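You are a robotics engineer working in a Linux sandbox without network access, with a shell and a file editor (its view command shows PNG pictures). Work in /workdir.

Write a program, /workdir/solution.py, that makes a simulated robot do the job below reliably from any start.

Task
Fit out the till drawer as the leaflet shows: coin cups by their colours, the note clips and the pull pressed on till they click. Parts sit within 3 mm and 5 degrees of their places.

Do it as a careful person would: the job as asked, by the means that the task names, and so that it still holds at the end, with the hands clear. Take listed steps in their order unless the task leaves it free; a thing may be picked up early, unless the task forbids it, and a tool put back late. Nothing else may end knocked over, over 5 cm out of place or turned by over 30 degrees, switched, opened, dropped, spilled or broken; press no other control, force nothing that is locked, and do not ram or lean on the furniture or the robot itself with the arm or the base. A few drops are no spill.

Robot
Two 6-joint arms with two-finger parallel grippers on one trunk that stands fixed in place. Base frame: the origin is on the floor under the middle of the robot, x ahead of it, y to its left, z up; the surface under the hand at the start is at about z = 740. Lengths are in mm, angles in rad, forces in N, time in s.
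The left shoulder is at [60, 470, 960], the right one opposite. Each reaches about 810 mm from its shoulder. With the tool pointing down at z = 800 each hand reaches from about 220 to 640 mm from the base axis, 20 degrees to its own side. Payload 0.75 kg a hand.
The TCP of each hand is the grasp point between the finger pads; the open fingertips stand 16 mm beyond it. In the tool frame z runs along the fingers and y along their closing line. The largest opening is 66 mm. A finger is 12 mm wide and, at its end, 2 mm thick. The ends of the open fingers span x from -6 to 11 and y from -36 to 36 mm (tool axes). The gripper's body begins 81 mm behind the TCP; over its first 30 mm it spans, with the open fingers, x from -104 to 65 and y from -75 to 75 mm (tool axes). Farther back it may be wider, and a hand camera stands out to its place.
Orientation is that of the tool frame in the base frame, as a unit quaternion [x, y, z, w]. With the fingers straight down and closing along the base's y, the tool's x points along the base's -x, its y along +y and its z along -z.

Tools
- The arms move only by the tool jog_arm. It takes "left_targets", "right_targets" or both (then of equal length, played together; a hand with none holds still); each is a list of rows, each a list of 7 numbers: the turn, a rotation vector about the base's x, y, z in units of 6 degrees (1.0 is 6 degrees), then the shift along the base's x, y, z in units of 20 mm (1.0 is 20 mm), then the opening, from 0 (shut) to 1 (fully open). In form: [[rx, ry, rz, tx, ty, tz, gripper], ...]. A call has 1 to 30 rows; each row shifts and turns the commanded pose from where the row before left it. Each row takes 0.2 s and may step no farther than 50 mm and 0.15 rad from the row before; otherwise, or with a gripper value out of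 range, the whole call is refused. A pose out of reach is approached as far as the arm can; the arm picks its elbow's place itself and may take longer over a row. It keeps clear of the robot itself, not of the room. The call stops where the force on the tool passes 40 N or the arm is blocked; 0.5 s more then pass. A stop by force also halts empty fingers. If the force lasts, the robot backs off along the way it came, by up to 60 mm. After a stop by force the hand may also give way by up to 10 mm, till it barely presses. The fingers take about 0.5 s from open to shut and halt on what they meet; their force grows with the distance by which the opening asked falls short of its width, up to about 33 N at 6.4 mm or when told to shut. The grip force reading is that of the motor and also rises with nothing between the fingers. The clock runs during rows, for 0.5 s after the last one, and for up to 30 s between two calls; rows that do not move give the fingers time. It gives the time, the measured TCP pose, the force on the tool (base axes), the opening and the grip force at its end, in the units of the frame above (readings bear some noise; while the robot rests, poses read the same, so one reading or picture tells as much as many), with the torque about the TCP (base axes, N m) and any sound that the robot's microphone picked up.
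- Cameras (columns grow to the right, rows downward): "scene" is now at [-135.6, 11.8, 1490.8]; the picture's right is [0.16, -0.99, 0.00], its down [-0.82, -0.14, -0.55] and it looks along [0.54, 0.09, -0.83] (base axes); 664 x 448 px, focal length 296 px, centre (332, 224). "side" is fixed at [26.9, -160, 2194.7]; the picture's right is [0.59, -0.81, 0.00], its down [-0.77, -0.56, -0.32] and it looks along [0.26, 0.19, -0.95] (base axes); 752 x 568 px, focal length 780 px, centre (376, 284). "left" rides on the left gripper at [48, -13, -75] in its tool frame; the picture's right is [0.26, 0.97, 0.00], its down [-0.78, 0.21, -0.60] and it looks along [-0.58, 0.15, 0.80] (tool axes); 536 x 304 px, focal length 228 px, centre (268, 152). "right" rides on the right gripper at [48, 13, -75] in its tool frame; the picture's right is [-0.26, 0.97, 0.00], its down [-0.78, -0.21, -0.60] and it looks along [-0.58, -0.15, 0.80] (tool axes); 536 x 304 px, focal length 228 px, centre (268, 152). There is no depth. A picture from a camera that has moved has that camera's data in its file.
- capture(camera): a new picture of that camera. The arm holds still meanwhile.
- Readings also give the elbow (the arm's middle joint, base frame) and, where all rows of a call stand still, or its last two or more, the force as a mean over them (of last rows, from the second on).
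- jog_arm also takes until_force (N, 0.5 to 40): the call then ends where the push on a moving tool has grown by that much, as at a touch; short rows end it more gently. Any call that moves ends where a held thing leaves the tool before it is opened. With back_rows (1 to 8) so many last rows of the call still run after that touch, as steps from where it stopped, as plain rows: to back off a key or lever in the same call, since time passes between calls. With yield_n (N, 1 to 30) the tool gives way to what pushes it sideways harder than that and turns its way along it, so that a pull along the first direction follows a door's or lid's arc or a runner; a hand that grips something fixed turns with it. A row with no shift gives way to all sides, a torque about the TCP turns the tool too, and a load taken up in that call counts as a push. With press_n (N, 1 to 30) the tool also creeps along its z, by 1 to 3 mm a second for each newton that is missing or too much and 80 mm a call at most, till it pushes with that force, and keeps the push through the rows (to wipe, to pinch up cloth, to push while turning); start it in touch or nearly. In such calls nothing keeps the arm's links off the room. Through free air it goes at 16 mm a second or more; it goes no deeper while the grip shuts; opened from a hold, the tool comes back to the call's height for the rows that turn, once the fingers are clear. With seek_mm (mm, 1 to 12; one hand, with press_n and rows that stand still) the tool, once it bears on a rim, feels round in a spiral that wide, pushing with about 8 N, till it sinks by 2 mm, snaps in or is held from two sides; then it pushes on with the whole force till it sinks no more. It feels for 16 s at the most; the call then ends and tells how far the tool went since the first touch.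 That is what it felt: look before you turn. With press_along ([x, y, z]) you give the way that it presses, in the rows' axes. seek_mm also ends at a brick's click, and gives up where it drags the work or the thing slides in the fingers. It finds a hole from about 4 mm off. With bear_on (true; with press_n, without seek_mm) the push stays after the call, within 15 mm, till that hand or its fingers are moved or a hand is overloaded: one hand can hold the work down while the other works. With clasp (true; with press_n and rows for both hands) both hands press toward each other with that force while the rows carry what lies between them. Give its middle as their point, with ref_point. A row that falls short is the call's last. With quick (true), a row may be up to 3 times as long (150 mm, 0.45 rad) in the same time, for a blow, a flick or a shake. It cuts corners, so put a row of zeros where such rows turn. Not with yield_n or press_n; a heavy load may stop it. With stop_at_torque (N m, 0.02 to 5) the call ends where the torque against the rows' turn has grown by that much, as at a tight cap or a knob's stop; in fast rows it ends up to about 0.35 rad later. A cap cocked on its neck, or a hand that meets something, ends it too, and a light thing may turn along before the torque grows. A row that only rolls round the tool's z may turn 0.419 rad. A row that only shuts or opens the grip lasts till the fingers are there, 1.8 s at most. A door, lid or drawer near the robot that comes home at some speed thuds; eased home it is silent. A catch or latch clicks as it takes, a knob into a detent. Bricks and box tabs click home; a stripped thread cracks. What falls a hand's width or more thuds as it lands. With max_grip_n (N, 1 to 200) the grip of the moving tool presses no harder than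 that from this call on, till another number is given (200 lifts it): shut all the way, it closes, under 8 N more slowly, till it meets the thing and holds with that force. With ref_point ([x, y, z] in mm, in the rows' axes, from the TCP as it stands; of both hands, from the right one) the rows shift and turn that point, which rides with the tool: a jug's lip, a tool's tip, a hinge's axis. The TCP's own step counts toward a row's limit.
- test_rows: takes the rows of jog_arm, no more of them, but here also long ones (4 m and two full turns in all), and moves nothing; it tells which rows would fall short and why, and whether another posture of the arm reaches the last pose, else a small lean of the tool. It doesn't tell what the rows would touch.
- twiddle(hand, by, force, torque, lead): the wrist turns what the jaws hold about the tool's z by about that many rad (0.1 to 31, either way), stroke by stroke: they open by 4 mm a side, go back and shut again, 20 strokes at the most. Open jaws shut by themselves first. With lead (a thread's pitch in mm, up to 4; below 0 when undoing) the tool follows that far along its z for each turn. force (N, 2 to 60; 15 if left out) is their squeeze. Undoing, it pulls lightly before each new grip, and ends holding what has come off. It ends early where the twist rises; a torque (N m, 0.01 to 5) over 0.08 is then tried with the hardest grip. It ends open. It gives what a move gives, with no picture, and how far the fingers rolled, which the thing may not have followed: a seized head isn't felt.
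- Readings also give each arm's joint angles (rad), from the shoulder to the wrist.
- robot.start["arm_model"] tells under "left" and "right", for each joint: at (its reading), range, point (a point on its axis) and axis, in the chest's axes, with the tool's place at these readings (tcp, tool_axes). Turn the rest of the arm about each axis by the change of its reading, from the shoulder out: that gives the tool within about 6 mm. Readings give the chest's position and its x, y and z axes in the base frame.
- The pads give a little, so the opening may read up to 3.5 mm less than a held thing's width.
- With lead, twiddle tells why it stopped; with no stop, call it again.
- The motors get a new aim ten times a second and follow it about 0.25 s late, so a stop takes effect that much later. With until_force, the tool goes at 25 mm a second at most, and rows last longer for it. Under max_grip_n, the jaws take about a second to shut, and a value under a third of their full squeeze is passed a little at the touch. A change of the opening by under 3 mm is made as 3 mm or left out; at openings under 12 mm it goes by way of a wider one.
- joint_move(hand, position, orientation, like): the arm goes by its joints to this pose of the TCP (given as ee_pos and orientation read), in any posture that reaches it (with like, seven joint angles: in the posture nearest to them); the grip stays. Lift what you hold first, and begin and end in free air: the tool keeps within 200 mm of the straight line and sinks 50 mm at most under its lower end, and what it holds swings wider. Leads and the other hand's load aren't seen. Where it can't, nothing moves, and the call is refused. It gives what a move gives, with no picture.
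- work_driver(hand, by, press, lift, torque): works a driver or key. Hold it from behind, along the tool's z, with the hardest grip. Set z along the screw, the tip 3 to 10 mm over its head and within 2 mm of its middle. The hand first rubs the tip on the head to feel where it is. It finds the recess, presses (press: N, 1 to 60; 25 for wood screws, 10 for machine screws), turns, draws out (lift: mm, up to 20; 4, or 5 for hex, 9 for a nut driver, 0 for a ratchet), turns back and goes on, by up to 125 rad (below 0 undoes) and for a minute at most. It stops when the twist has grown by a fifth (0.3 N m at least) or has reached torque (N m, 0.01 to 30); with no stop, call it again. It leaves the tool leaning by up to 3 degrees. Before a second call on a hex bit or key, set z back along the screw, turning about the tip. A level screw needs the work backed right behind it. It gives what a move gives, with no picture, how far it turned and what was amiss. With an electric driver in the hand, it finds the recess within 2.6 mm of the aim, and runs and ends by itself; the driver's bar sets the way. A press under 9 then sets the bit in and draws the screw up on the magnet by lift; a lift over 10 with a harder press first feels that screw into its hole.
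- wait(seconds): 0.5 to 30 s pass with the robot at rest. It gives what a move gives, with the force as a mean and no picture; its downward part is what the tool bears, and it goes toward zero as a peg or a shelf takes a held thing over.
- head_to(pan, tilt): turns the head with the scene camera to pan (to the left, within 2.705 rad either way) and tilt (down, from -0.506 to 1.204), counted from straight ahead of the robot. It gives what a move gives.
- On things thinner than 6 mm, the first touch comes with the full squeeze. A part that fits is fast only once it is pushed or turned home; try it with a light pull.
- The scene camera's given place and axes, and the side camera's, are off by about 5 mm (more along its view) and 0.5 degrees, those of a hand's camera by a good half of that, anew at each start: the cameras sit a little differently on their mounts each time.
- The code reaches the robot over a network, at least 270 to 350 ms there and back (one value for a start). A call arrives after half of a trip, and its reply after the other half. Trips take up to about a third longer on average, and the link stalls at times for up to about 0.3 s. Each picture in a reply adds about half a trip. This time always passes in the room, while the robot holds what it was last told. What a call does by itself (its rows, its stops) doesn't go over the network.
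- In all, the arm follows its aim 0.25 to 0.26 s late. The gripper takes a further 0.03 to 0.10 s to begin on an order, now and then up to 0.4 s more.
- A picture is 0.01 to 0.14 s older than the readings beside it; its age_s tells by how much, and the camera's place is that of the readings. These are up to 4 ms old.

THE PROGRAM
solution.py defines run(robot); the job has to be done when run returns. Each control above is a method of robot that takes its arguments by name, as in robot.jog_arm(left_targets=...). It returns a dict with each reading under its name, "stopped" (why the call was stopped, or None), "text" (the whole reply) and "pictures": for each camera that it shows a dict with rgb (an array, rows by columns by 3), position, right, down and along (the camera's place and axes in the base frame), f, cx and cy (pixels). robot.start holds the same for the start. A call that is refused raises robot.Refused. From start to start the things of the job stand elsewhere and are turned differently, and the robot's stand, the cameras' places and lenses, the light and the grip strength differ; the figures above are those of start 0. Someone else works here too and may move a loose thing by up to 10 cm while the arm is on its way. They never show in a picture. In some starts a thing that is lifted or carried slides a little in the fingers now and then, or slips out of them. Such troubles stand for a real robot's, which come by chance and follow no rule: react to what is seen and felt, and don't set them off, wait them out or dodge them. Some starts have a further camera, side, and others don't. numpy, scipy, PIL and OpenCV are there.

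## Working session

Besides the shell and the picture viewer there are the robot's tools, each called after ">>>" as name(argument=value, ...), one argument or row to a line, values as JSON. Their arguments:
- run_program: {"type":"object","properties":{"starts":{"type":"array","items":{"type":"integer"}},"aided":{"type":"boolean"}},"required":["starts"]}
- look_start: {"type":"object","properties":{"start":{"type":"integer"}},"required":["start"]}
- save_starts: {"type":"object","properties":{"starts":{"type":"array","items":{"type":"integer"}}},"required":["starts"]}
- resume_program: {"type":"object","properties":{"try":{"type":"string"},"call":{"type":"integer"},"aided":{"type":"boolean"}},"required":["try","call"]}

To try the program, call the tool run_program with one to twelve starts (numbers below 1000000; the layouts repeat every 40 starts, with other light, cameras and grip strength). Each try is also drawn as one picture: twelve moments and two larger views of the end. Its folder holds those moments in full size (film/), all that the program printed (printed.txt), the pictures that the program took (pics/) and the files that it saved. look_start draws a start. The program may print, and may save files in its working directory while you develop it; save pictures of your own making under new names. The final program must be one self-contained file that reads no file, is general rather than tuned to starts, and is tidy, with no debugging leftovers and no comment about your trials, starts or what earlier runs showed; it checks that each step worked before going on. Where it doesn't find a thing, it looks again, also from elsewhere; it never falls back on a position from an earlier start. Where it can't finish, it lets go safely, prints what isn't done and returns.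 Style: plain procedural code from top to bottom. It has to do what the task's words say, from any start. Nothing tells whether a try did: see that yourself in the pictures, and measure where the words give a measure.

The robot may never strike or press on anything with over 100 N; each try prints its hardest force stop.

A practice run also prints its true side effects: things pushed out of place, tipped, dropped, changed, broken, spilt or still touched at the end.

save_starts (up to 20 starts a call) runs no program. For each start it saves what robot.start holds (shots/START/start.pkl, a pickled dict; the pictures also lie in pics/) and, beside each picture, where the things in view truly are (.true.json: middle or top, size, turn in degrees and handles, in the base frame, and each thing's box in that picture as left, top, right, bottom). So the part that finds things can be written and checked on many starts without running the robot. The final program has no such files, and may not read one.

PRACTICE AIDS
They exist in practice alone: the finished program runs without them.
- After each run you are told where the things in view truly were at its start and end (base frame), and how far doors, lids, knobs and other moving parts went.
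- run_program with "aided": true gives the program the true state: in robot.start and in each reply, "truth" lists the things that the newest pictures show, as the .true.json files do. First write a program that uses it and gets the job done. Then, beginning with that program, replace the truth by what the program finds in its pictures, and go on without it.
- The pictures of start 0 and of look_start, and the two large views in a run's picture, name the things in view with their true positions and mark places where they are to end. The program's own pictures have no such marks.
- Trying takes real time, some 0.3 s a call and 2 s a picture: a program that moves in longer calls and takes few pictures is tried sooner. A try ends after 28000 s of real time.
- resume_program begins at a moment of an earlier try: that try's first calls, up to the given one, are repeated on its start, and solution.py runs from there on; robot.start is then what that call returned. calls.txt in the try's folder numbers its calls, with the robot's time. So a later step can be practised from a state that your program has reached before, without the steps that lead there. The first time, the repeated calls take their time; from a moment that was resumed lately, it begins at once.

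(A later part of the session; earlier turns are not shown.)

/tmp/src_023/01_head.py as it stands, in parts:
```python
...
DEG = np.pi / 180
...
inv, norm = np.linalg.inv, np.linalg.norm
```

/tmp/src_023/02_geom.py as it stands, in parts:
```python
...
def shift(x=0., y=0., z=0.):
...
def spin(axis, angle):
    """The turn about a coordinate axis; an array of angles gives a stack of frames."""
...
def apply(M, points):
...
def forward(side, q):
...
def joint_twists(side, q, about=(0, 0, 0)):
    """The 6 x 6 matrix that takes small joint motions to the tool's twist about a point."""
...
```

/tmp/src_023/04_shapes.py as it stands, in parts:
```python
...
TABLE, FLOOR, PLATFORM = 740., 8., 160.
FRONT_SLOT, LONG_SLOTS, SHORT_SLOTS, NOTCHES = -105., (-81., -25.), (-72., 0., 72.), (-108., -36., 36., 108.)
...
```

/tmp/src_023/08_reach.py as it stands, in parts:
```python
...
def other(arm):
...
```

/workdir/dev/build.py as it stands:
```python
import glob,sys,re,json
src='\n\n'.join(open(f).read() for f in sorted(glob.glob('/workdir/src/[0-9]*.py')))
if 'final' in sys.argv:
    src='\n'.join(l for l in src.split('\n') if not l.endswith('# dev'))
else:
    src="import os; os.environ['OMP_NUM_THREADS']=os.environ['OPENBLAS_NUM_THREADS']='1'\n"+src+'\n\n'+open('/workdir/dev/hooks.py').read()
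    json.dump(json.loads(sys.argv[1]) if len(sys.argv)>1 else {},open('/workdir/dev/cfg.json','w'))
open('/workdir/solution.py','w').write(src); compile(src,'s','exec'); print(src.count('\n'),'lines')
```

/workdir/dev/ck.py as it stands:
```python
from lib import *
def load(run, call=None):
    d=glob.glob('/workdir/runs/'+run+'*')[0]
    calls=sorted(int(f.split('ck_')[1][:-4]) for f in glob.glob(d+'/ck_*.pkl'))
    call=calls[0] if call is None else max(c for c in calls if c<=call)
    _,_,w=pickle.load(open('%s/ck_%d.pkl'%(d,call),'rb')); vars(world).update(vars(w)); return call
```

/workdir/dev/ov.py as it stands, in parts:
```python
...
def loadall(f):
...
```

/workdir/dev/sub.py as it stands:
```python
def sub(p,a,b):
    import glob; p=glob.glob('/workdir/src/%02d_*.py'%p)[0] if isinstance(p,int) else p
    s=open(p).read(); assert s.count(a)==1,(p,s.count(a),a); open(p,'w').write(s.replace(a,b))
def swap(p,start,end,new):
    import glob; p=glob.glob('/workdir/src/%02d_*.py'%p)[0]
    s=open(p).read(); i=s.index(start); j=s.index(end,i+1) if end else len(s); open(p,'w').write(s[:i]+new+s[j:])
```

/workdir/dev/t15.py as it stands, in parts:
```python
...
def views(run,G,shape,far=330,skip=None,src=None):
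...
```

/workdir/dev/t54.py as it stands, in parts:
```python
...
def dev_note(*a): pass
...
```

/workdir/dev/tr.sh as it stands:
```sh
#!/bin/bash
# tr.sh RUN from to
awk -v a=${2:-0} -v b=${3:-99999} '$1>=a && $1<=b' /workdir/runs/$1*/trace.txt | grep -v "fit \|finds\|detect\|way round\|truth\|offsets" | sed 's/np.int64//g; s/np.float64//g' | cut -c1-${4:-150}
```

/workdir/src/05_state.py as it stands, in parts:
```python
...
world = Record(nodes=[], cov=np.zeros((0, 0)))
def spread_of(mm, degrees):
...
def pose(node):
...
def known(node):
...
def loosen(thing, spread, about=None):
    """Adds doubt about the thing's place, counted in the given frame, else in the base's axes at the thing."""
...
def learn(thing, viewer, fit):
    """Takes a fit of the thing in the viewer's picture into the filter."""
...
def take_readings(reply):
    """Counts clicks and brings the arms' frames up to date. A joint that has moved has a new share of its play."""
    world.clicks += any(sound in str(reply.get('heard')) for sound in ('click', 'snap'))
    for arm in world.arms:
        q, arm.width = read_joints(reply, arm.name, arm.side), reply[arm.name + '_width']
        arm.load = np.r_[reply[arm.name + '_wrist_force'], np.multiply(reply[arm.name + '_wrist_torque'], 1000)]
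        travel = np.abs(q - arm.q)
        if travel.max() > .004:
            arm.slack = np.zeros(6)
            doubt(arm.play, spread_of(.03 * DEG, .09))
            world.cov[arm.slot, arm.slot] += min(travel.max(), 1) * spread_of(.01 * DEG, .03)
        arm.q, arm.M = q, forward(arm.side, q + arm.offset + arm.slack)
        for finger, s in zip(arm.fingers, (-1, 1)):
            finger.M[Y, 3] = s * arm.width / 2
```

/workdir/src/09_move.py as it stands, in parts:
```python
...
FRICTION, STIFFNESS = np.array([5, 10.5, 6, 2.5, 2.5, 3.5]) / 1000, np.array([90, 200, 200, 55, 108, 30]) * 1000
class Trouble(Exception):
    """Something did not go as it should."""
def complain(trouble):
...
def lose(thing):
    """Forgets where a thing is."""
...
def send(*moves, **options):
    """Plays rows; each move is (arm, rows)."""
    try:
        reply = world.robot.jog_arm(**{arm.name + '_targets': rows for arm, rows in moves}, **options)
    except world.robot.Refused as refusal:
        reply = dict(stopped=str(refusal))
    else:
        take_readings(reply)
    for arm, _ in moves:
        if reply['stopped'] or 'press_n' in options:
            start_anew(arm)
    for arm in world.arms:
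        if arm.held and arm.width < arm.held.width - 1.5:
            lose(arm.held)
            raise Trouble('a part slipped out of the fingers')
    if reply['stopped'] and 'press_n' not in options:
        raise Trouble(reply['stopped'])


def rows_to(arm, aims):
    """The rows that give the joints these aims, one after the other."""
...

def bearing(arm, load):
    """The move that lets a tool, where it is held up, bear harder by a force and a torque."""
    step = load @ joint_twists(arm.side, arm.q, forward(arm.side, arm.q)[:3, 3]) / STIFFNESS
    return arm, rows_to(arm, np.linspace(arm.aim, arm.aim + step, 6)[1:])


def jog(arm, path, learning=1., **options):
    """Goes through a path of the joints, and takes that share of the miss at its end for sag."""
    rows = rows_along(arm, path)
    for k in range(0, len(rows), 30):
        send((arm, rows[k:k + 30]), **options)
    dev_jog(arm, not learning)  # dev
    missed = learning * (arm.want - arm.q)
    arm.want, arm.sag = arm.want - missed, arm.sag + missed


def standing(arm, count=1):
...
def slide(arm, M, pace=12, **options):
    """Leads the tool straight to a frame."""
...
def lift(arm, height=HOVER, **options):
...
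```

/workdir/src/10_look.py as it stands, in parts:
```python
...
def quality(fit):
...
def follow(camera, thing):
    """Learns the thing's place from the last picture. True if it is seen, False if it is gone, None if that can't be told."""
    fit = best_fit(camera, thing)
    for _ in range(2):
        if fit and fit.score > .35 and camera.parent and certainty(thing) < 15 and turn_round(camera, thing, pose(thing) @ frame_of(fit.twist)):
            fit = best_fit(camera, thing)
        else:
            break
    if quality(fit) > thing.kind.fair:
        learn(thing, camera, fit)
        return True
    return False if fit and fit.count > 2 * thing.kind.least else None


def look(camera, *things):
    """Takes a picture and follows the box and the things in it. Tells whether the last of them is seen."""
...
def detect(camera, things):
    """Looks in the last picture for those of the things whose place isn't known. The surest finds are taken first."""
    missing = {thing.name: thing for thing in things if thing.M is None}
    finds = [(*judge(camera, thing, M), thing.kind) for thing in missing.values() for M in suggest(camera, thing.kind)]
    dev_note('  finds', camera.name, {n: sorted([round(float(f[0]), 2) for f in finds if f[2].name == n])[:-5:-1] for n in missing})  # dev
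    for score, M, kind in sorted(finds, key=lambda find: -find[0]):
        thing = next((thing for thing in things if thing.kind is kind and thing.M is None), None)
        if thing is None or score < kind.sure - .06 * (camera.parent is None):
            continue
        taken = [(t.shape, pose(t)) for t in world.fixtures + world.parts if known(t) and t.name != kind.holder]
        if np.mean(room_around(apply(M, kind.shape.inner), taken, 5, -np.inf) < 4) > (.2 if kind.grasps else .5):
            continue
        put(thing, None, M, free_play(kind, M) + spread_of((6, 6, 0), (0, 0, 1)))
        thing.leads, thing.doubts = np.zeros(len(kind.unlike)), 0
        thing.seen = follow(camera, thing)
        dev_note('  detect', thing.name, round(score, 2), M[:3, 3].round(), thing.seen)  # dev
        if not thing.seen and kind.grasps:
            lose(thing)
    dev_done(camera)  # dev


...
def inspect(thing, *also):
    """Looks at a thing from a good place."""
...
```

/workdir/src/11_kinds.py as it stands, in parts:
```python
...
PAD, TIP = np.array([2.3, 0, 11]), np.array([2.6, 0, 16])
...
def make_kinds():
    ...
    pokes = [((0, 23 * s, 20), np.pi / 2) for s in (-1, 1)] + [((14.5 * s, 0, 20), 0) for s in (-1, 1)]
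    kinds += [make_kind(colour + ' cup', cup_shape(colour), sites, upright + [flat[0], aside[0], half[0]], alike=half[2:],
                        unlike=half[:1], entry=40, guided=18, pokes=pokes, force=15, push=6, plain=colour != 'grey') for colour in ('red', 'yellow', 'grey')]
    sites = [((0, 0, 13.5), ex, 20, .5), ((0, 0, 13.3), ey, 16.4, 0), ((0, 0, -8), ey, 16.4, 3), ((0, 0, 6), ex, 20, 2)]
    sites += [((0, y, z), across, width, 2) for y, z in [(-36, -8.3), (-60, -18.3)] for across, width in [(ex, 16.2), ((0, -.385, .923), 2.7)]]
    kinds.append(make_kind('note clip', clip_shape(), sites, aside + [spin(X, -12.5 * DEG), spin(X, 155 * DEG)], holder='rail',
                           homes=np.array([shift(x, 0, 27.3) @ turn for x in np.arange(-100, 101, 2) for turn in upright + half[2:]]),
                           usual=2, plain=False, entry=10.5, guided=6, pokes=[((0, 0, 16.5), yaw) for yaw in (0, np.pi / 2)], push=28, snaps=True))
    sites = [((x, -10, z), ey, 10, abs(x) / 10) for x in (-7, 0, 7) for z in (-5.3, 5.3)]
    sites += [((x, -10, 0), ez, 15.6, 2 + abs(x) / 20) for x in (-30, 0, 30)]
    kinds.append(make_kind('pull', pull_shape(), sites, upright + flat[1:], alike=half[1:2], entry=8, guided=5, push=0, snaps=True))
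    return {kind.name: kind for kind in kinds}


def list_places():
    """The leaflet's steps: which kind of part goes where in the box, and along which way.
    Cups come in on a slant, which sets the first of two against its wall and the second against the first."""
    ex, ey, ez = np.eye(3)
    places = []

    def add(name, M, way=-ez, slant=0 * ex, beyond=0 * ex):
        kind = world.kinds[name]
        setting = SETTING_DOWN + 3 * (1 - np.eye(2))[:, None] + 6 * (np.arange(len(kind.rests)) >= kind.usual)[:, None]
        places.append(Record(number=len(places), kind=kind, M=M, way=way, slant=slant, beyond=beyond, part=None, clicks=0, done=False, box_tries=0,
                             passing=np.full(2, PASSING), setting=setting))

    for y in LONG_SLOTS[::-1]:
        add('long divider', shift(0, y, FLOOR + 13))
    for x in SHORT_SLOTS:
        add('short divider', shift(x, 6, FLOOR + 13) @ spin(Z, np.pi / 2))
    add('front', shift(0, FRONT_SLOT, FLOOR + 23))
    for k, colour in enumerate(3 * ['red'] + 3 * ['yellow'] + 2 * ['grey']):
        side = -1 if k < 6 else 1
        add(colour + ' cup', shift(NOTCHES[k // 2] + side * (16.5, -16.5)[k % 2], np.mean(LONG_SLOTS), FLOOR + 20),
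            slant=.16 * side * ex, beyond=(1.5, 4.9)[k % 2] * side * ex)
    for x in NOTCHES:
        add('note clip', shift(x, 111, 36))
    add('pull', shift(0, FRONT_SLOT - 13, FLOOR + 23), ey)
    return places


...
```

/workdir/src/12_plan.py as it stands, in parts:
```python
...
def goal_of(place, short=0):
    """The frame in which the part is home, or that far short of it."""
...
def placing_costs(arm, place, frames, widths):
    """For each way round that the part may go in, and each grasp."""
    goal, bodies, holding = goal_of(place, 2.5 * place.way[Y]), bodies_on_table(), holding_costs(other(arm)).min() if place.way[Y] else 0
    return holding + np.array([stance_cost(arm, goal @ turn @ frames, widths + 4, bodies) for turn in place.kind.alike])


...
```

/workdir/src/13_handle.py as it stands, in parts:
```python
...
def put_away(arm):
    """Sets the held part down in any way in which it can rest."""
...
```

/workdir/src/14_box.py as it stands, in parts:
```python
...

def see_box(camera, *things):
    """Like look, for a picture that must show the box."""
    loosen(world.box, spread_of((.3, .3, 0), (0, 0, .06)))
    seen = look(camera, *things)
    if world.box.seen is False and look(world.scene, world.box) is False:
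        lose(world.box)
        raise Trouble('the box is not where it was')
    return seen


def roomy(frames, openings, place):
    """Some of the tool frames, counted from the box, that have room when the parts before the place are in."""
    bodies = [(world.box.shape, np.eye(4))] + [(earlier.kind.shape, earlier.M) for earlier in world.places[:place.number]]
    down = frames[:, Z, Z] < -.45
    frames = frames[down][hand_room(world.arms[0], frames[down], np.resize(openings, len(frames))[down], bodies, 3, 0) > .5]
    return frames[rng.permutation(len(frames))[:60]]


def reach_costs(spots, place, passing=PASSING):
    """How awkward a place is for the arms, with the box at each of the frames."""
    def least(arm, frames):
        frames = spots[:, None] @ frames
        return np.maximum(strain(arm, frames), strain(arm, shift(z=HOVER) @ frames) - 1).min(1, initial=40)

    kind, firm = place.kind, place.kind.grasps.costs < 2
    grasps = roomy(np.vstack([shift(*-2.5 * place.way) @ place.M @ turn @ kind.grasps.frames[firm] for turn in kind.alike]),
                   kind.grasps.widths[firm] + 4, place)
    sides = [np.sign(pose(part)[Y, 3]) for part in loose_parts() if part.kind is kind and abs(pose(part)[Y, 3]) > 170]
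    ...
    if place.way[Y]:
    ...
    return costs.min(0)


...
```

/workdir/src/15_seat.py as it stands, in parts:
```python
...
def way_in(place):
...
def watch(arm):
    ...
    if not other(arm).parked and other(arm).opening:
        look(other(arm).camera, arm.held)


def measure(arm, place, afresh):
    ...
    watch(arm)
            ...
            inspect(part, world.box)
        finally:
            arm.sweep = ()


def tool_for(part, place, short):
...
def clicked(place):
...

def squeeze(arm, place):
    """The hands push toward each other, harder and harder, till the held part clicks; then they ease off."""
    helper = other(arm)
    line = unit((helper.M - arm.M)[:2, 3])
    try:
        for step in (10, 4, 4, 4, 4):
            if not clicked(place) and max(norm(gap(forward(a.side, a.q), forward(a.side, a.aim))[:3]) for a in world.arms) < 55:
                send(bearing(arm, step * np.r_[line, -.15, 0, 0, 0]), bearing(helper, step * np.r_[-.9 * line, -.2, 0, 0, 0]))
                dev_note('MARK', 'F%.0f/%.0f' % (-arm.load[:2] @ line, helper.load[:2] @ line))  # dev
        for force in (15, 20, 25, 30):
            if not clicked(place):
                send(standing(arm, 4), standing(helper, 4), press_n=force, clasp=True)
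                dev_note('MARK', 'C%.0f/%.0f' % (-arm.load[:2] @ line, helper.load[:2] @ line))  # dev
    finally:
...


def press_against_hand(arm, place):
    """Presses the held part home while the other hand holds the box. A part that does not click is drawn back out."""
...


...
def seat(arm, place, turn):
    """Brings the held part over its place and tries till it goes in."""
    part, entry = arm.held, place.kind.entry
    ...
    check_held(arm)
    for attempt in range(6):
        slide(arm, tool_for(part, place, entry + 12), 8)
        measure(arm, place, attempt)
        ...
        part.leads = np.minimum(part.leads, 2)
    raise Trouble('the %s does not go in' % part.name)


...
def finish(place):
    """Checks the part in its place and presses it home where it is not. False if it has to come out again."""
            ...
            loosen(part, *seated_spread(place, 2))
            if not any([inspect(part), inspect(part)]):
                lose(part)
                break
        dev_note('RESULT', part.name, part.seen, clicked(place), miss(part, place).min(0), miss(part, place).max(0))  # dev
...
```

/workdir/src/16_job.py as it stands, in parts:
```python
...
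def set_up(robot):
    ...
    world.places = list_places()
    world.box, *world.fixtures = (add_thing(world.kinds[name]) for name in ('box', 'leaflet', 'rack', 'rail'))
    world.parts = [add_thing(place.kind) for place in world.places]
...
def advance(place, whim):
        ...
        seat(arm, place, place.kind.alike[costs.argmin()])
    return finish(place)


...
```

```bash
cd /workdir/dev && python3 - <<'EOF'
from sub import *
# pull: tilt, pad height, planning at home
sub(11,"for x in (-7, 0, 7) for z in (-5.3, 5.3)]","for x in (-7, 0, 7) for z in (-6, 6)]")
sub(11,"    add('pull', shift(0, FRONT_SLOT - 13, FLOOR + 23), ey)","    add('pull', shift(0, FRONT_SLOT, FLOOR + 23) @ spin(X, 3 * DEG) @ shift(y=-13), ey)")
sub(11,"""against its wall and the second against the first.\"\"\"""","""against its wall and the second against the first.
    The pull leans out a little, which keeps the inner finger off the front.\"\"\"""")
sub(12,"goal_of(place, 2.5 * place.way[Y])","goal_of(place, place.way[Y])")
sub(14,"shift(*-2.5 * place.way) @ place.M @ turn","shift(*-1.5 * place.way) @ place.M @ turn")
# shoves
swap(9,"def bearing(","def jog(",'''def shove(arm, force):
    """The move that lets a tool, where it is held up, bear with a force for a moment."""
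    step = force @ joint_twists(arm.side, arm.q, apply(forward(arm.side, arm.q), PAD))[:3] / STIFFNESS
    return arm, rows_to(arm, arm.aim + np.outer([.33, .67, 1, 1, 1, .67, .33, 0], step))


''')
sub(9,'''    try:
        reply = world.robot.jog_arm(**{arm.name + '_targets': rows for arm, rows in moves}, **options)
''','''    count = max(len(rows) for _, rows in moves)
    try:
        reply = world.robot.jog_arm(**{arm.name + '_targets': rows + standing(arm, count - len(rows))[1] for arm, rows in moves}, **options)
''')
sub(5,"        arm.load = np.r_[reply[arm.name + '_wrist_force'], np.multiply(reply[arm.name + '_wrist_torque'], 1000)]\n","")
swap(15,"def squeeze(","def press_against_hand(",'''def squeeze(arm, place):
    """The hands press toward each other, harder each time, till the held part clicks."""
    way = way_in(place)
    for force in range(12, 37, 4):
        if arm.held and not clicked(place):
            dev_note('MARK', 'P%d' % force)  # dev
            try:
                send(shove(arm, force * (way - [0, 0, .12])), shove(other(arm), force * (-.9 * way - [0, 0, .18])))
            except Trouble as trouble:
                complain(trouble)


''')
# lost box
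sub(10,'''    if quality(fit) > thing.kind.fair:
        learn(''','''    thing.quality = quality(fit)
    if thing.quality > thing.kind.fair:
        learn(''')
swap(14,"def see_box(","def roomy(",'''def check_box():
    """Where the last picture has missed the box, the head's camera decides whether it is gone."""
    box, first = world.box, world.box.quality
    if box.seen is False and not look(world.scene, box) and max(first, box.quality) < .35:
        lose(box)
        raise Trouble('the box is not where it was')


def see_box(camera, *things):
    """Like look, for a picture that must show the box."""
    loosen(world.box, spread_of((.3, .3, 0), (0, 0, .06)))
    seen = look(camera, *things)
    check_box()
    return seen


''')
sub(15,"        look(other(arm).camera, arm.held)\n","        look(other(arm).camera, arm.held)\n        check_box()\n")
sub(15,'''        finally:
            arm.sweep = ()
''','''        finally:
            arm.sweep = ()
        check_box()
''')
sub(15,'''            if not any([inspect(part), inspect(part)]):
                lose(part)
''','''            seen = any([inspect(part), inspect(part)])
            check_box()
            if not seen:
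                lose(part)
''')
sub(15,'''    """Brings the held part over its place and tries till it goes in."""''','''    """Brings the held part over its place and tries till it goes in. If it does not, it is set down to be taken anew."""''')
sub(15,"    for attempt in range(6):\n        slide(arm, tool_for","    for attempt in range(4):\n        slide(arm, tool_for")
sub(15,'''    raise Trouble('the %s does not go in' % part.name)
''','''    complain('the %s does not go in' % part.name)
    lift(arm)
    put_away(arm)
''')
EOF
cd .. && python3 dev/build.py '{"steps":[5,18],"limit":400}' && python3 dev/names.py; cd dev; ./tr.sh 035_start99 46 100 150
```

```text
2435 lines
unused: ['glob', 'sys']
46 100 STEP -2 note clip cpu 11 real 90
46 100 box cost 216.78 51.51 [450.1  58.5] 4.32 ['red cup', 'grey cup', 'pull']
46 100 pick cost 0.05 ['red cup', 'left'] [(217), 13]
53 114 closed left red cup 49 48.2
60 129 pick cost 0.0 ['grey cup', 'left'] [(216), 13]
68 141 closed left grey cup 49 48.2
75 153 pick cost 0.24 ['pull', 'left'] [(66), 13]
83 167 TROUBLE the fingers met something on the way to the pull
84 168 box cost 216.78 39.12 [442.79  65.74] -0.42 ['pull']
84 168 pick cost 0.24 ['pull', 'left'] [(66), 13]
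92 181 closed left pull 10.0 9.2
```

```bash
cd /workdir/dev && python3 - <<'EOF'
from sub import *
sub(16,"    return finish(place)\n","    return place.part is not None and finish(place)\n")
EOF
cat > mv.py <<'EOF'
"""mv.py RUN : when things truly moved"""
from ov import *
run=glob.glob('/workdir/runs/'+sys.argv[1]+'*')[0]; key=sys.argv[2]; lo,hi=(map(int,sys.argv[3:5]) if len(sys.argv)>4 else (0,9999)); seen=[]
for v in loadall(run+'/views.pkl'):
    for t in v['truth'] or []:
        if key in t['name']:
            c=np.array(t['centre'])
            if not any(norm(c-s)<3 for s in seen):
                seen.append(c)
                if lo<=v['call']<=hi: print(v['call'],v['cam'],t['name'],t['centre'],t['yaw'],t['tilt'])
EOF
python3 mv.py 035_start99 cup 20 300; sed -n 50,62p ../runs/035_start99/calls.txt | tr '\n' ';'
```

```text
56 left coin cup [535.0, 414.0, 831.0] 7.0 0
62 left coin cup [584.0, 413.0, 756.0] 22.0 90
71 left coin cup [336.0, 347.0, 835.0] -80.0 1
77 left coin cup [330.0, 348.0, 760.0] -80.0 0
50 108.9 s capture;51 110.7 s jog_arm;52 112.3 s jog_arm;53 113.9 s jog_arm;54 116.0 s jog_arm;55 120.0 s jog_arm;56 120.3 s capture;57 122.7 s jog_arm;58 125.5 s jog_arm;59 126.7 s jog_arm;60 128.7 s jog_arm;61 131.5 s jog_arm;62 131.8 s capture;
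```

```bash
cd /workdir/dev && python3 ov.py 035_start99 2 .6 50 56 62 4; awk '$1>=53 && $1<=62' ../runs/035_start99/trace.txt | cut -c1-140
```

```text
53 114 closed left red cup 49 48.2
56 120     fit l red cup  n155 s0.69 w0.66 u1 d0.3 
60 129 pick cost 0.0 ['grey cup', 'left'] [np.int64(216), 13]
62 132     fit l box  n417 s0.70 w0.64 u1 d0.6 
62 132     fit l grey cup  n145 s0.64 w0.59 u0 d0.2 
```

View /workdir/v/m.png

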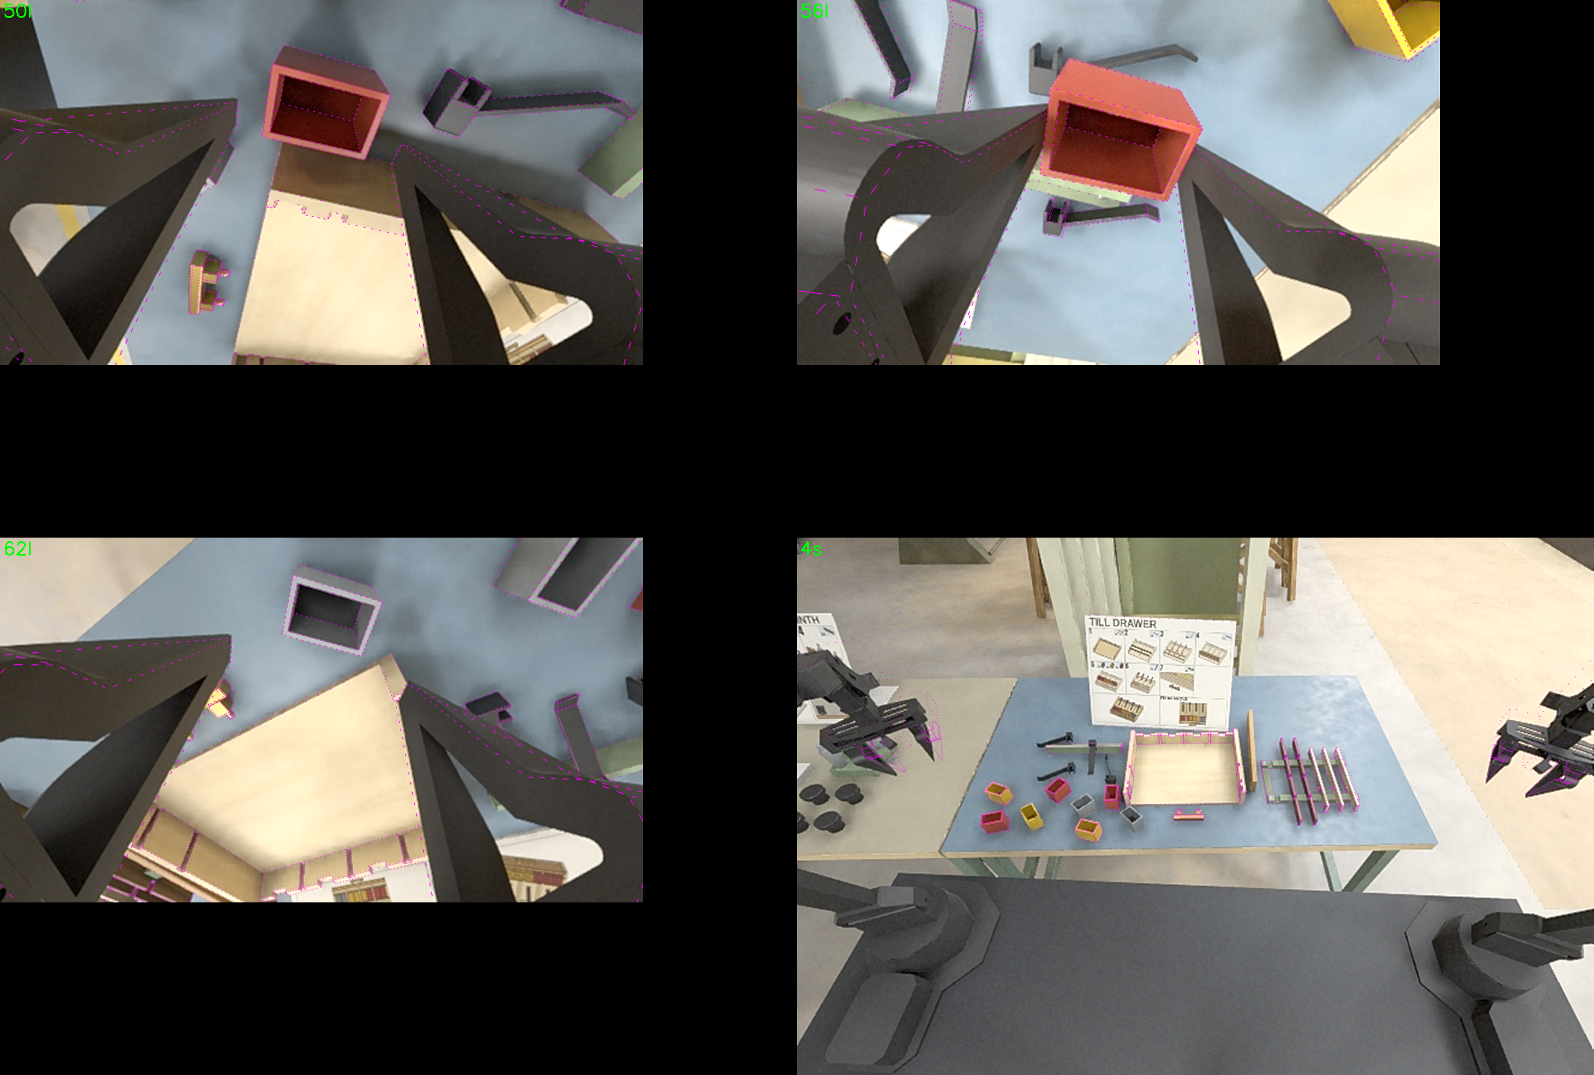

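```bash
cd /workdir/dev && python3 - <<'EOF'
from ck import *
import lib
load('035_start99',46)
for p in lib.world.parts:
    if 'clip' in p.name: print(pose(p)[:3,3].round(), pose(p)[:3,2].round(1), p.doubts)
print(lib.world.table if hasattr(lib.world,'table') else [k for k in vars(lib.world)])
EOF
awk '$1<=46' ../runs/035_start99/trace.txt | grep "clip" | cut -c1-160; cat ../src/07_find.py
```

```text
[ 398. -543.  750.] [ 0.8 -0.6  0. ] 0
[628. 321. 767.] [-0.  0.  1.] -1
[676. 406. 750.] [1.  0.2 0. ] -1
[518. 257. 750.] [ 0. -1.  0.] 0
[[   -0.32    -0.95  -412.32]
 [    1.       0.05  -999.94]
 [    1.       0.07  -997.35]
 [    1.      -0.   -1020.62]
 [    0.36    -0.93  -830.93]
 [    0.14    -0.99  -638.54]
 [   -0.43     0.9   -447.28]
 [   -0.06     1.    -611.39]
 [   -1.      -0.05   297.69]
 [   -1.      -0.07   308.78]
 [   -1.      -0.07   307.52]
 [   -1.      -0.07   308.58]
 [    0.07    -1.    -580.81]
 [    0.08    -1.    -584.79]
 [   -0.07     1.    -605.82]
 [   -0.08     1.    -602.7 ]
 [    0.25     0.97  -881.83]
 [   -0.04     1.    -631.25]]
35 78   finds right {'front': [0.63, 0.62, 0.61, 0.45], 'yellow cup': [], 'grey cup': [0.09, 0.06, 0.06, 0.05], 'note clip': [0.48, 0.44, 0.31, 0.31]}
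35 78     fit r note clip  n48 s0.56 w0.48 u0 d0.8 
35 78     fit r note clip again n48 s0.55 w0.46 u0 d1.2 
35 78     fit r note clip again n48 s0.55 w0.46 u0 d0.8 
35 78   detect note clip 0.48 [ 397. -543.  750.] True
38 85   finds left {'yellow cup': [0.29, 0.0, 0.0, 0.0], 'grey cup': [0.19, 0.18, 0.17, 0.16], 'note clip': [0.77, 0.68, 0.58, 0.57]}
38 85     fit l note clip  n144 s0.80 w0.78 u0 d0.2 
38 85   detect note clip 0.77 [627. 322. 767.] True
38 85     fit l note clip  n159 s0.75 w0.64 u1 d0.3 
38 85   detect note clip 0.68 [675. 407. 750.] True
38 85     fit l note clip  n150 s0.61 w0.55 u0 d0.2 
38 85   detect note clip 0.58 [517. 258. 750.] True
42 93     fit l note clip  n115 s0.77 w0.67 u2 d0.5 
42 93     fit l note clip  n108 s0.77 w0.71 u2 d0.5 
44 96     fit l note clip  n26 s0.76 w0.74 u1 d0.7 
46 100 STEP -2 note clip cpu 11 real 90
# ---------------------------------------------------------------- finding things whose place is not known

# Brightness, red over green and green over blue, as logarithms counted from the table's.
TONES = dict(table=[(-.9, .6), (-.1, .07), (-.1, .08)], birch=[(-.6, 1.1), (.13, .34), (.19, .52)],
             oak=[(-.9, .7), (.3, .52), (.4, .9)], walnut=[(-2, .25), (.21, .65), (.18, .7)],
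             red=[(-2.6, .4), (.6, 2.2), (-.1, .8)], yellow=[(-1.8, .7), (.2, .75), (.65, 3)],
             brass=[(-1.8, 1.1), (.12, .7), (.4, 3)], grey=[(-1.7, .5), (.045, .2), (.01, .17)],
             black=[(-3, -.15), (.02, .32), (-.03, .32)], green=[(-1.2, .6), (-.16, .1), (.2, .7)],
             white=[(.15, 1.2), (.03, .22), (.02, .24)])
WOOD_TOPS = dict(birch=(.65, .18, .23), walnut=(.02, .3, .27), oak=(.4, .33, .44))
RELIEF_MIDDLE = np.array([950, 950])


def on_level(pic, C, pixels, height):
    """Where the rays through the pixels of a camera at frame C come down to a height."""
    rays = rays_through(pic, pixels) @ C[:3, :3].T
    return C[:3, 3] + rays * ((height - C[Z, 3]) / np.minimum(rays[:, Z], -1e-6))[:, None]


def pixel_grid(pic, step):
    return np.mgrid[:pic.size[1]:step, :pic.size[0]:step][::-1].reshape(2, -1).T


def covered(pic, bodies):
    mask = np.zeros(pic.rgb.shape[:2], 'u1')
    if bodies:
        for outline in stage(pic, bodies, np.zeros(3)).pixels:
            cv2.fillConvexPoly(mask, cv2.convexHull(np.clip(outline, -9000, 9000).round().astype('i4')), 1)
    return mask > 0


def colour_map(camera, colour):
    """How well each pixel suits a colour, from 0 to 1. The table's top serves to balance the white."""
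    pic = camera.pic
    if not pic.maps:
        tone, pixels = np.log(cv2.GaussianBlur(pic.rgb, None, .6) + 6) @ MIX.T, pixel_grid(pic, 4)
        spots = on_level(pic, pose(camera), pixels, TABLE)
        free = ~covered(pic, bodies_in_view(camera))[pixels[:, 1], pixels[:, 0]]
        pixels = pixels[free & (np.abs(spots[:, :2] - [520, 0]) < [190, 520]).all(1)]
        if len(pixels) > 150 or not hasattr(camera, 'table_tone'):
            camera.table_tone = np.median(tone[pixels[:, 1], pixels[:, 0]] if len(pixels) else tone[0], 0)
        pic.maps['tone'] = tone - camera.table_tone
    if colour not in pic.maps:
        low, high = np.array(TONES[colour], 'f4').T
        within = np.minimum(pic.maps['tone'] - low, high - pic.maps['tone']) / np.array([.3, .05, .06], 'f4')
        pic.maps[colour] = np.clip(within.min(2) + .5, 0, 1)
    return pic.maps[colour]


def outline_table(camera):
    """Keeps the lines that bound the table's top."""
    suits = cv2.morphologyEx((colour_map(camera, 'table') > .5).astype('u1'), cv2.MORPH_OPEN, np.ones((3, 3)))
    _, labels, stats, _ = cv2.connectedComponentsWithStats(cv2.dilate(suits, np.ones((15, 15))))
    pixels = np.argwhere(labels * suits == 1 + stats[1:, cv2.CC_STAT_AREA].argmax())[:, ::-1]
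    spots = on_level(camera.pic, pose(camera), pixels, TABLE)[:, :2]
    world.table = ConvexHull(spots[spots[:, X] > PLATFORM + 45]).equations


def over_table(points):
    """How far inside the table's outline each point is."""
    return -(points[..., :2] @ world.table[:, :2].T + world.table[:, 2]).max(-1)


def resting(shape, turn=np.eye(4), height=0):
    """The frame, over the table's top, of a shape that is turned so and rests at that height."""
    return shift(z=height - apply(turn, shape.corners)[..., Z].min()) @ turn @ shift(*-shape.middle * [1, 1, 0])


def standing_at(spots):
    """Frames from rows of (x, y, yaw), on the box's floor where that is under them, else on the table."""
    M = spin(Z, spots[:, 2])
    M[:, :2, 3], M[:, Z, 3] = spots[:, :2], TABLE
    if known(world.box):
        M[:, Z, 3] += FLOOR * in_box(M[:, :3, 3])
    return M


def in_box(points):
    return within(apply(inv(pose(world.box)), points)[..., :2], world.box.shape.low[:2], world.box.shape.high[:2])


def relief():
    """The heights of what is known to lie on the table, in cells of a millimetre."""
    heights = np.full(2 * RELIEF_MIDDLE[::-1], TABLE, 'f4')
    pieces = [corners for shape, M in bodies_on_table() for corners in apply(M, shape.corners)]
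    for corners in sorted(pieces, key=lambda corners: corners[:, Z].max()):
        if corners[:, Z].max() < TABLE + 90:
            cv2.fillConvexPoly(heights, cv2.convexHull((corners[:, :2] + RELIEF_MIDDLE).round().astype('i4')), corners[:, Z].max())
    return cv2.erode(heights, np.ones((3, 3)))


def let_down(shape, rests, spots, ground):
    """Frames from rows of (x, y, yaw, two tilts). The shape lies on the ground, tilted only where that brings it lower."""
    level = spin(Z, spots[:, 2])
    level[:, :2, 3], level[:, Z, 3] = spots[:, :2], TABLE
    if ground is None:
        return level @ rests
    tilts = spots[:, 3:].T.clip(-.75, .75)
    frames = np.vstack([level @ rests, level @ spin(X, tilts[0]) @ spin(Y, tilts[1]) @ rests])
    points = apply(frames, shape.points[::len(shape.points) // 120])
    frames[:, Z, 3] += (sample(ground, points[..., :2] + RELIEF_MIDDLE) - points[..., Z]).max(1)
    level, tilted = np.split(frames, 2)
    return np.where(apply(tilted - level, shape.middle[None])[..., Z:] < -.5, tilted, level)


def scatter(camera, shape, rests, pixels, rate, ground):
    """Frames at which the shape rests in one of the given ways, drawn over the pixels and bred for a good rating."""
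    count, levels = (3000, [0]) if ground is None else (9000, [0, 0, 10, 30, 50])
    ways, yaws = rng.integers(len(rests), size=count), rng.uniform(-np.pi, np.pi, count)
    anchors = apply(spin(Z, yaws) @ rests[ways], rng.choice(shape.points, (count, 1)))[:, 0]
    under = on_level(camera.pic, pose(camera), rng.choice(pixels, count), TABLE + rng.choice(levels, count) + anchors[:, Z])
    spots = np.c_[(under - anchors)[:, :2], yaws, rng.normal(size=(count, 2)) * .3]
    scores = rate(let_down(shape, rests[ways], spots, ground))
    for keep, size in [(100, .25), (70, .15), (50, .08), (40, .04), (40, .02)]:
        best = np.argsort(-scores)[:keep * count // 3000]
        tries = spots[best, None] + rng.normal(size=(len(best), 16, 5)) * size * np.array([shape.radius, shape.radius, 1.3, 1.3, 1])
        tries[:, 0], ways = spots[best], ways[best]
        rated = rate(let_down(shape, rests[np.repeat(ways, 16)], tries.reshape(-1, 5), ground)).reshape(-1, 16)
        spots, scores = tries[np.arange(len(best)), rated.argmax(1)], rated.max(1)
    return let_down(shape, rests[ways], spots, ground)


def clues(camera, colour):
    """Two layers over the picture: how well the colour suits and how strong an edge is, where no known thing accounts for them.
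    Also the pixels that are worth trying."""
    pic, suits = camera.pic, colour_map(camera, colour)
    hidden, lines = np.zeros(suits.shape, bool), np.zeros(suits.shape, 'u1')
    for shape, M in bodies_in_view(camera):
        mask = covered(pic, [(shape, M)])
        if shape is world.box.shape and world.begun:
            for pixel in project(pic, apply(M, shape.points)).clip(-9000, 9000).astype(int).tolist():
                cv2.circle(lines, pixel, 3, 1, -1)
        elif all(shape is not fixture.shape for fixture in world.fixtures):
            lines |= mask
        if mask.any() and all(shape is not fixture.shape for fixture in world.fixtures) and (suits[mask].mean() > .3 or not world.begun):
            hidden |= mask
    slopes = np.hypot(*(norm(cv2.Sobel(pic.tone, -1, a, 1 - a), axis=2) for a in (0, 1)))
    layers = np.dstack([np.where(hidden, .3, suits), np.where(lines, .2, np.minimum(slopes / 1.2, 1))]).astype('f4')
    layers[[0, -1]] = layers[:, [0, -1]] = .2
    pixels = np.argwhere((suits > .6) & (~hidden | (layers[..., 1] > .4)))[:, ::-1]
    return layers, pixels[over_table(on_level(pic, pose(camera), pixels, TABLE + 15)) > -world.overhang]


def suggest(camera, kind):
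    """Frames at which a thing of this kind, resting or in its holder, covers a patch of its colour; the best first."""
    pic, C, shape = camera.pic, pose(camera), kind.shape
    layers, pixels = clues(camera, shape.colour)
    if len(pixels) < 12:
        return []
    pick = rng.permutation(len(shape.points))[:70]
    points = shape.points[pick]
    probes = np.vstack([shape.inner[pick], points + (2 + 2.5 * (C[Z, 3] - TABLE) / pic.f) * shape.outward[pick], points])

    def rate(frames):
        inner, outer, edge = np.split(sample(layers, project(pic, apply(inv(C) @ frames, probes))), 3, 1)
        return inner[..., 0].mean(1) - .7 * outer[..., 0].mean(1) + .6 * edge[..., 1].mean(1)

    def distinct(frames):
        found = []
        for M in frames[np.argsort(-rate(frames))]:
            if len(found) < 10 and over_table(apply(M, shape.middle)) > 10 - world.overhang:
                if all(norm(apply(M, points) - apply(better, points), axis=1).mean() > .2 * shape.radius for better in found):
                    found.append(M)
        return found

    rests, ground = np.array(kind.rests[:None if world.begun else kind.usual]), relief() if may_be_perched(kind) else None
    found = distinct(scatter(camera, shape, rests, pixels, rate, ground)) if len(rests) else []
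    for holder in world.fixtures:
        if holder.name == kind.holder and known(holder):
            found += distinct(pose(holder) @ kind.homes)
    if world.begun and known(world.box):
        found += [goal_of(place) for place in world.places if place.kind is kind and place.part is None]
    return found


def may_be_perched(kind):
    """Once the work has begun, a part may have fallen onto other things."""
    return world.begun and any(place.kind is kind for place in world.places)


def free_play(kind, M):
    """The spread of a loose thing that seems to lie at frame M."""
    level = any((np.abs(M[Z] - rest[Z] - [0, 0, 0, TABLE]) < [.05, .05, .05, 2.5]).all() for rest in kind.rests)
    return kind.leeway if level or not may_be_perched(kind) else spread_of(5, 5)


def other_wood(camera, shape, M, index):
    """Whether the upper face, next to the given edge points of a wooden shape at frame M, looks like another wood."""
    rise = shape.outward[index] @ M[Z, :3]
    upper = index[rise > .4]
    if shape.colour not in WOOD_TOPS or len(upper) < 6:
        return False
    points = shape.points[upper] - 2.8 * unit(shape.outward[upper] - np.outer(rise[rise > .4], M[Z, :3]))
    tone = np.median(sample(camera.pic.maps['tone'], project(camera.pic, apply(inv(pose(camera)) @ M, points))), 0)
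    return shape.colour != min(WOOD_TOPS, key=lambda wood: norm((tone - WOOD_TOPS[wood]) * [1, 3, 3]))


def judge(camera, thing, M):
    """Fits the thing from frame M on. Gives how sure it is that the thing is there, and the fitted frame."""
    turn = np.kron(np.eye(2), M[:3, :3].T)
    fit = match(camera, thing, M, turn @ free_play(thing.kind, M) @ turn.T)
    if fit is None:
        return 0, M
    M = M @ frame_of(fit.twist)
    inner = project(camera.pic, apply(inv(pose(camera)) @ M, thing.shape.inner)[fit.edges.index])
    suits = sample(colour_map(camera, thing.shape.colour), inner).mean()
    suits -= .5 * (thing is not world.box and other_wood(camera, thing.shape, M, fit.edges.index))
    return (fit.score + .5 * (fit.weakest - fit.score + .05)) * min(1, .3 + suits) * fit.count / (fit.count + 8), M
```

```bash
cd /workdir/dev && python3 - <<'EOF'
from sub import *
sub(10,'''    """Looks in the last picture for those of the things whose place isn't known. The surest finds are taken first."""
    missing = {thing.name: thing for thing in things if thing.M is None}
''','''    """Looks in the last picture for those of the things whose place isn't known. The surest finds are taken first.
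    For things that are hard to tell from shadows, a good find takes the place of a poor one."""
    def evidence(thing):
        return 0 if thing.M is None else 1 if thing.kind.plain or world.begun else thing.proof

    missing = {thing.name: thing for thing in things if evidence(thing) < .6}
''')
sub(10,'''        thing = next((thing for thing in things if thing.kind is kind and thing.M is None), None)
        if thing is None or score < kind.sure - .06 * (camera.parent is None):
''','''        thing = min((thing for thing in things if thing.kind is kind), key=evidence)
        if score < max(kind.sure - .06 * (camera.parent is None), evidence(thing) + .05):
''')
sub(10,"        thing.leads, thing.doubts = np.zeros(len(kind.unlike)), 0\n","        thing.leads, thing.doubts, thing.proof = np.zeros(len(kind.unlike)), 0, score\n")
sub(16,"('box', 'leaflet', 'rack', 'rail')","('box', 'leaflet', 'rail', 'rack')")
EOF
cd .. && python3 dev/build.py '{"steps":[5,18],"limit":400}' && python3 dev/names.py
```

```text
2439 lines
unused: ['glob', 'sys']
```

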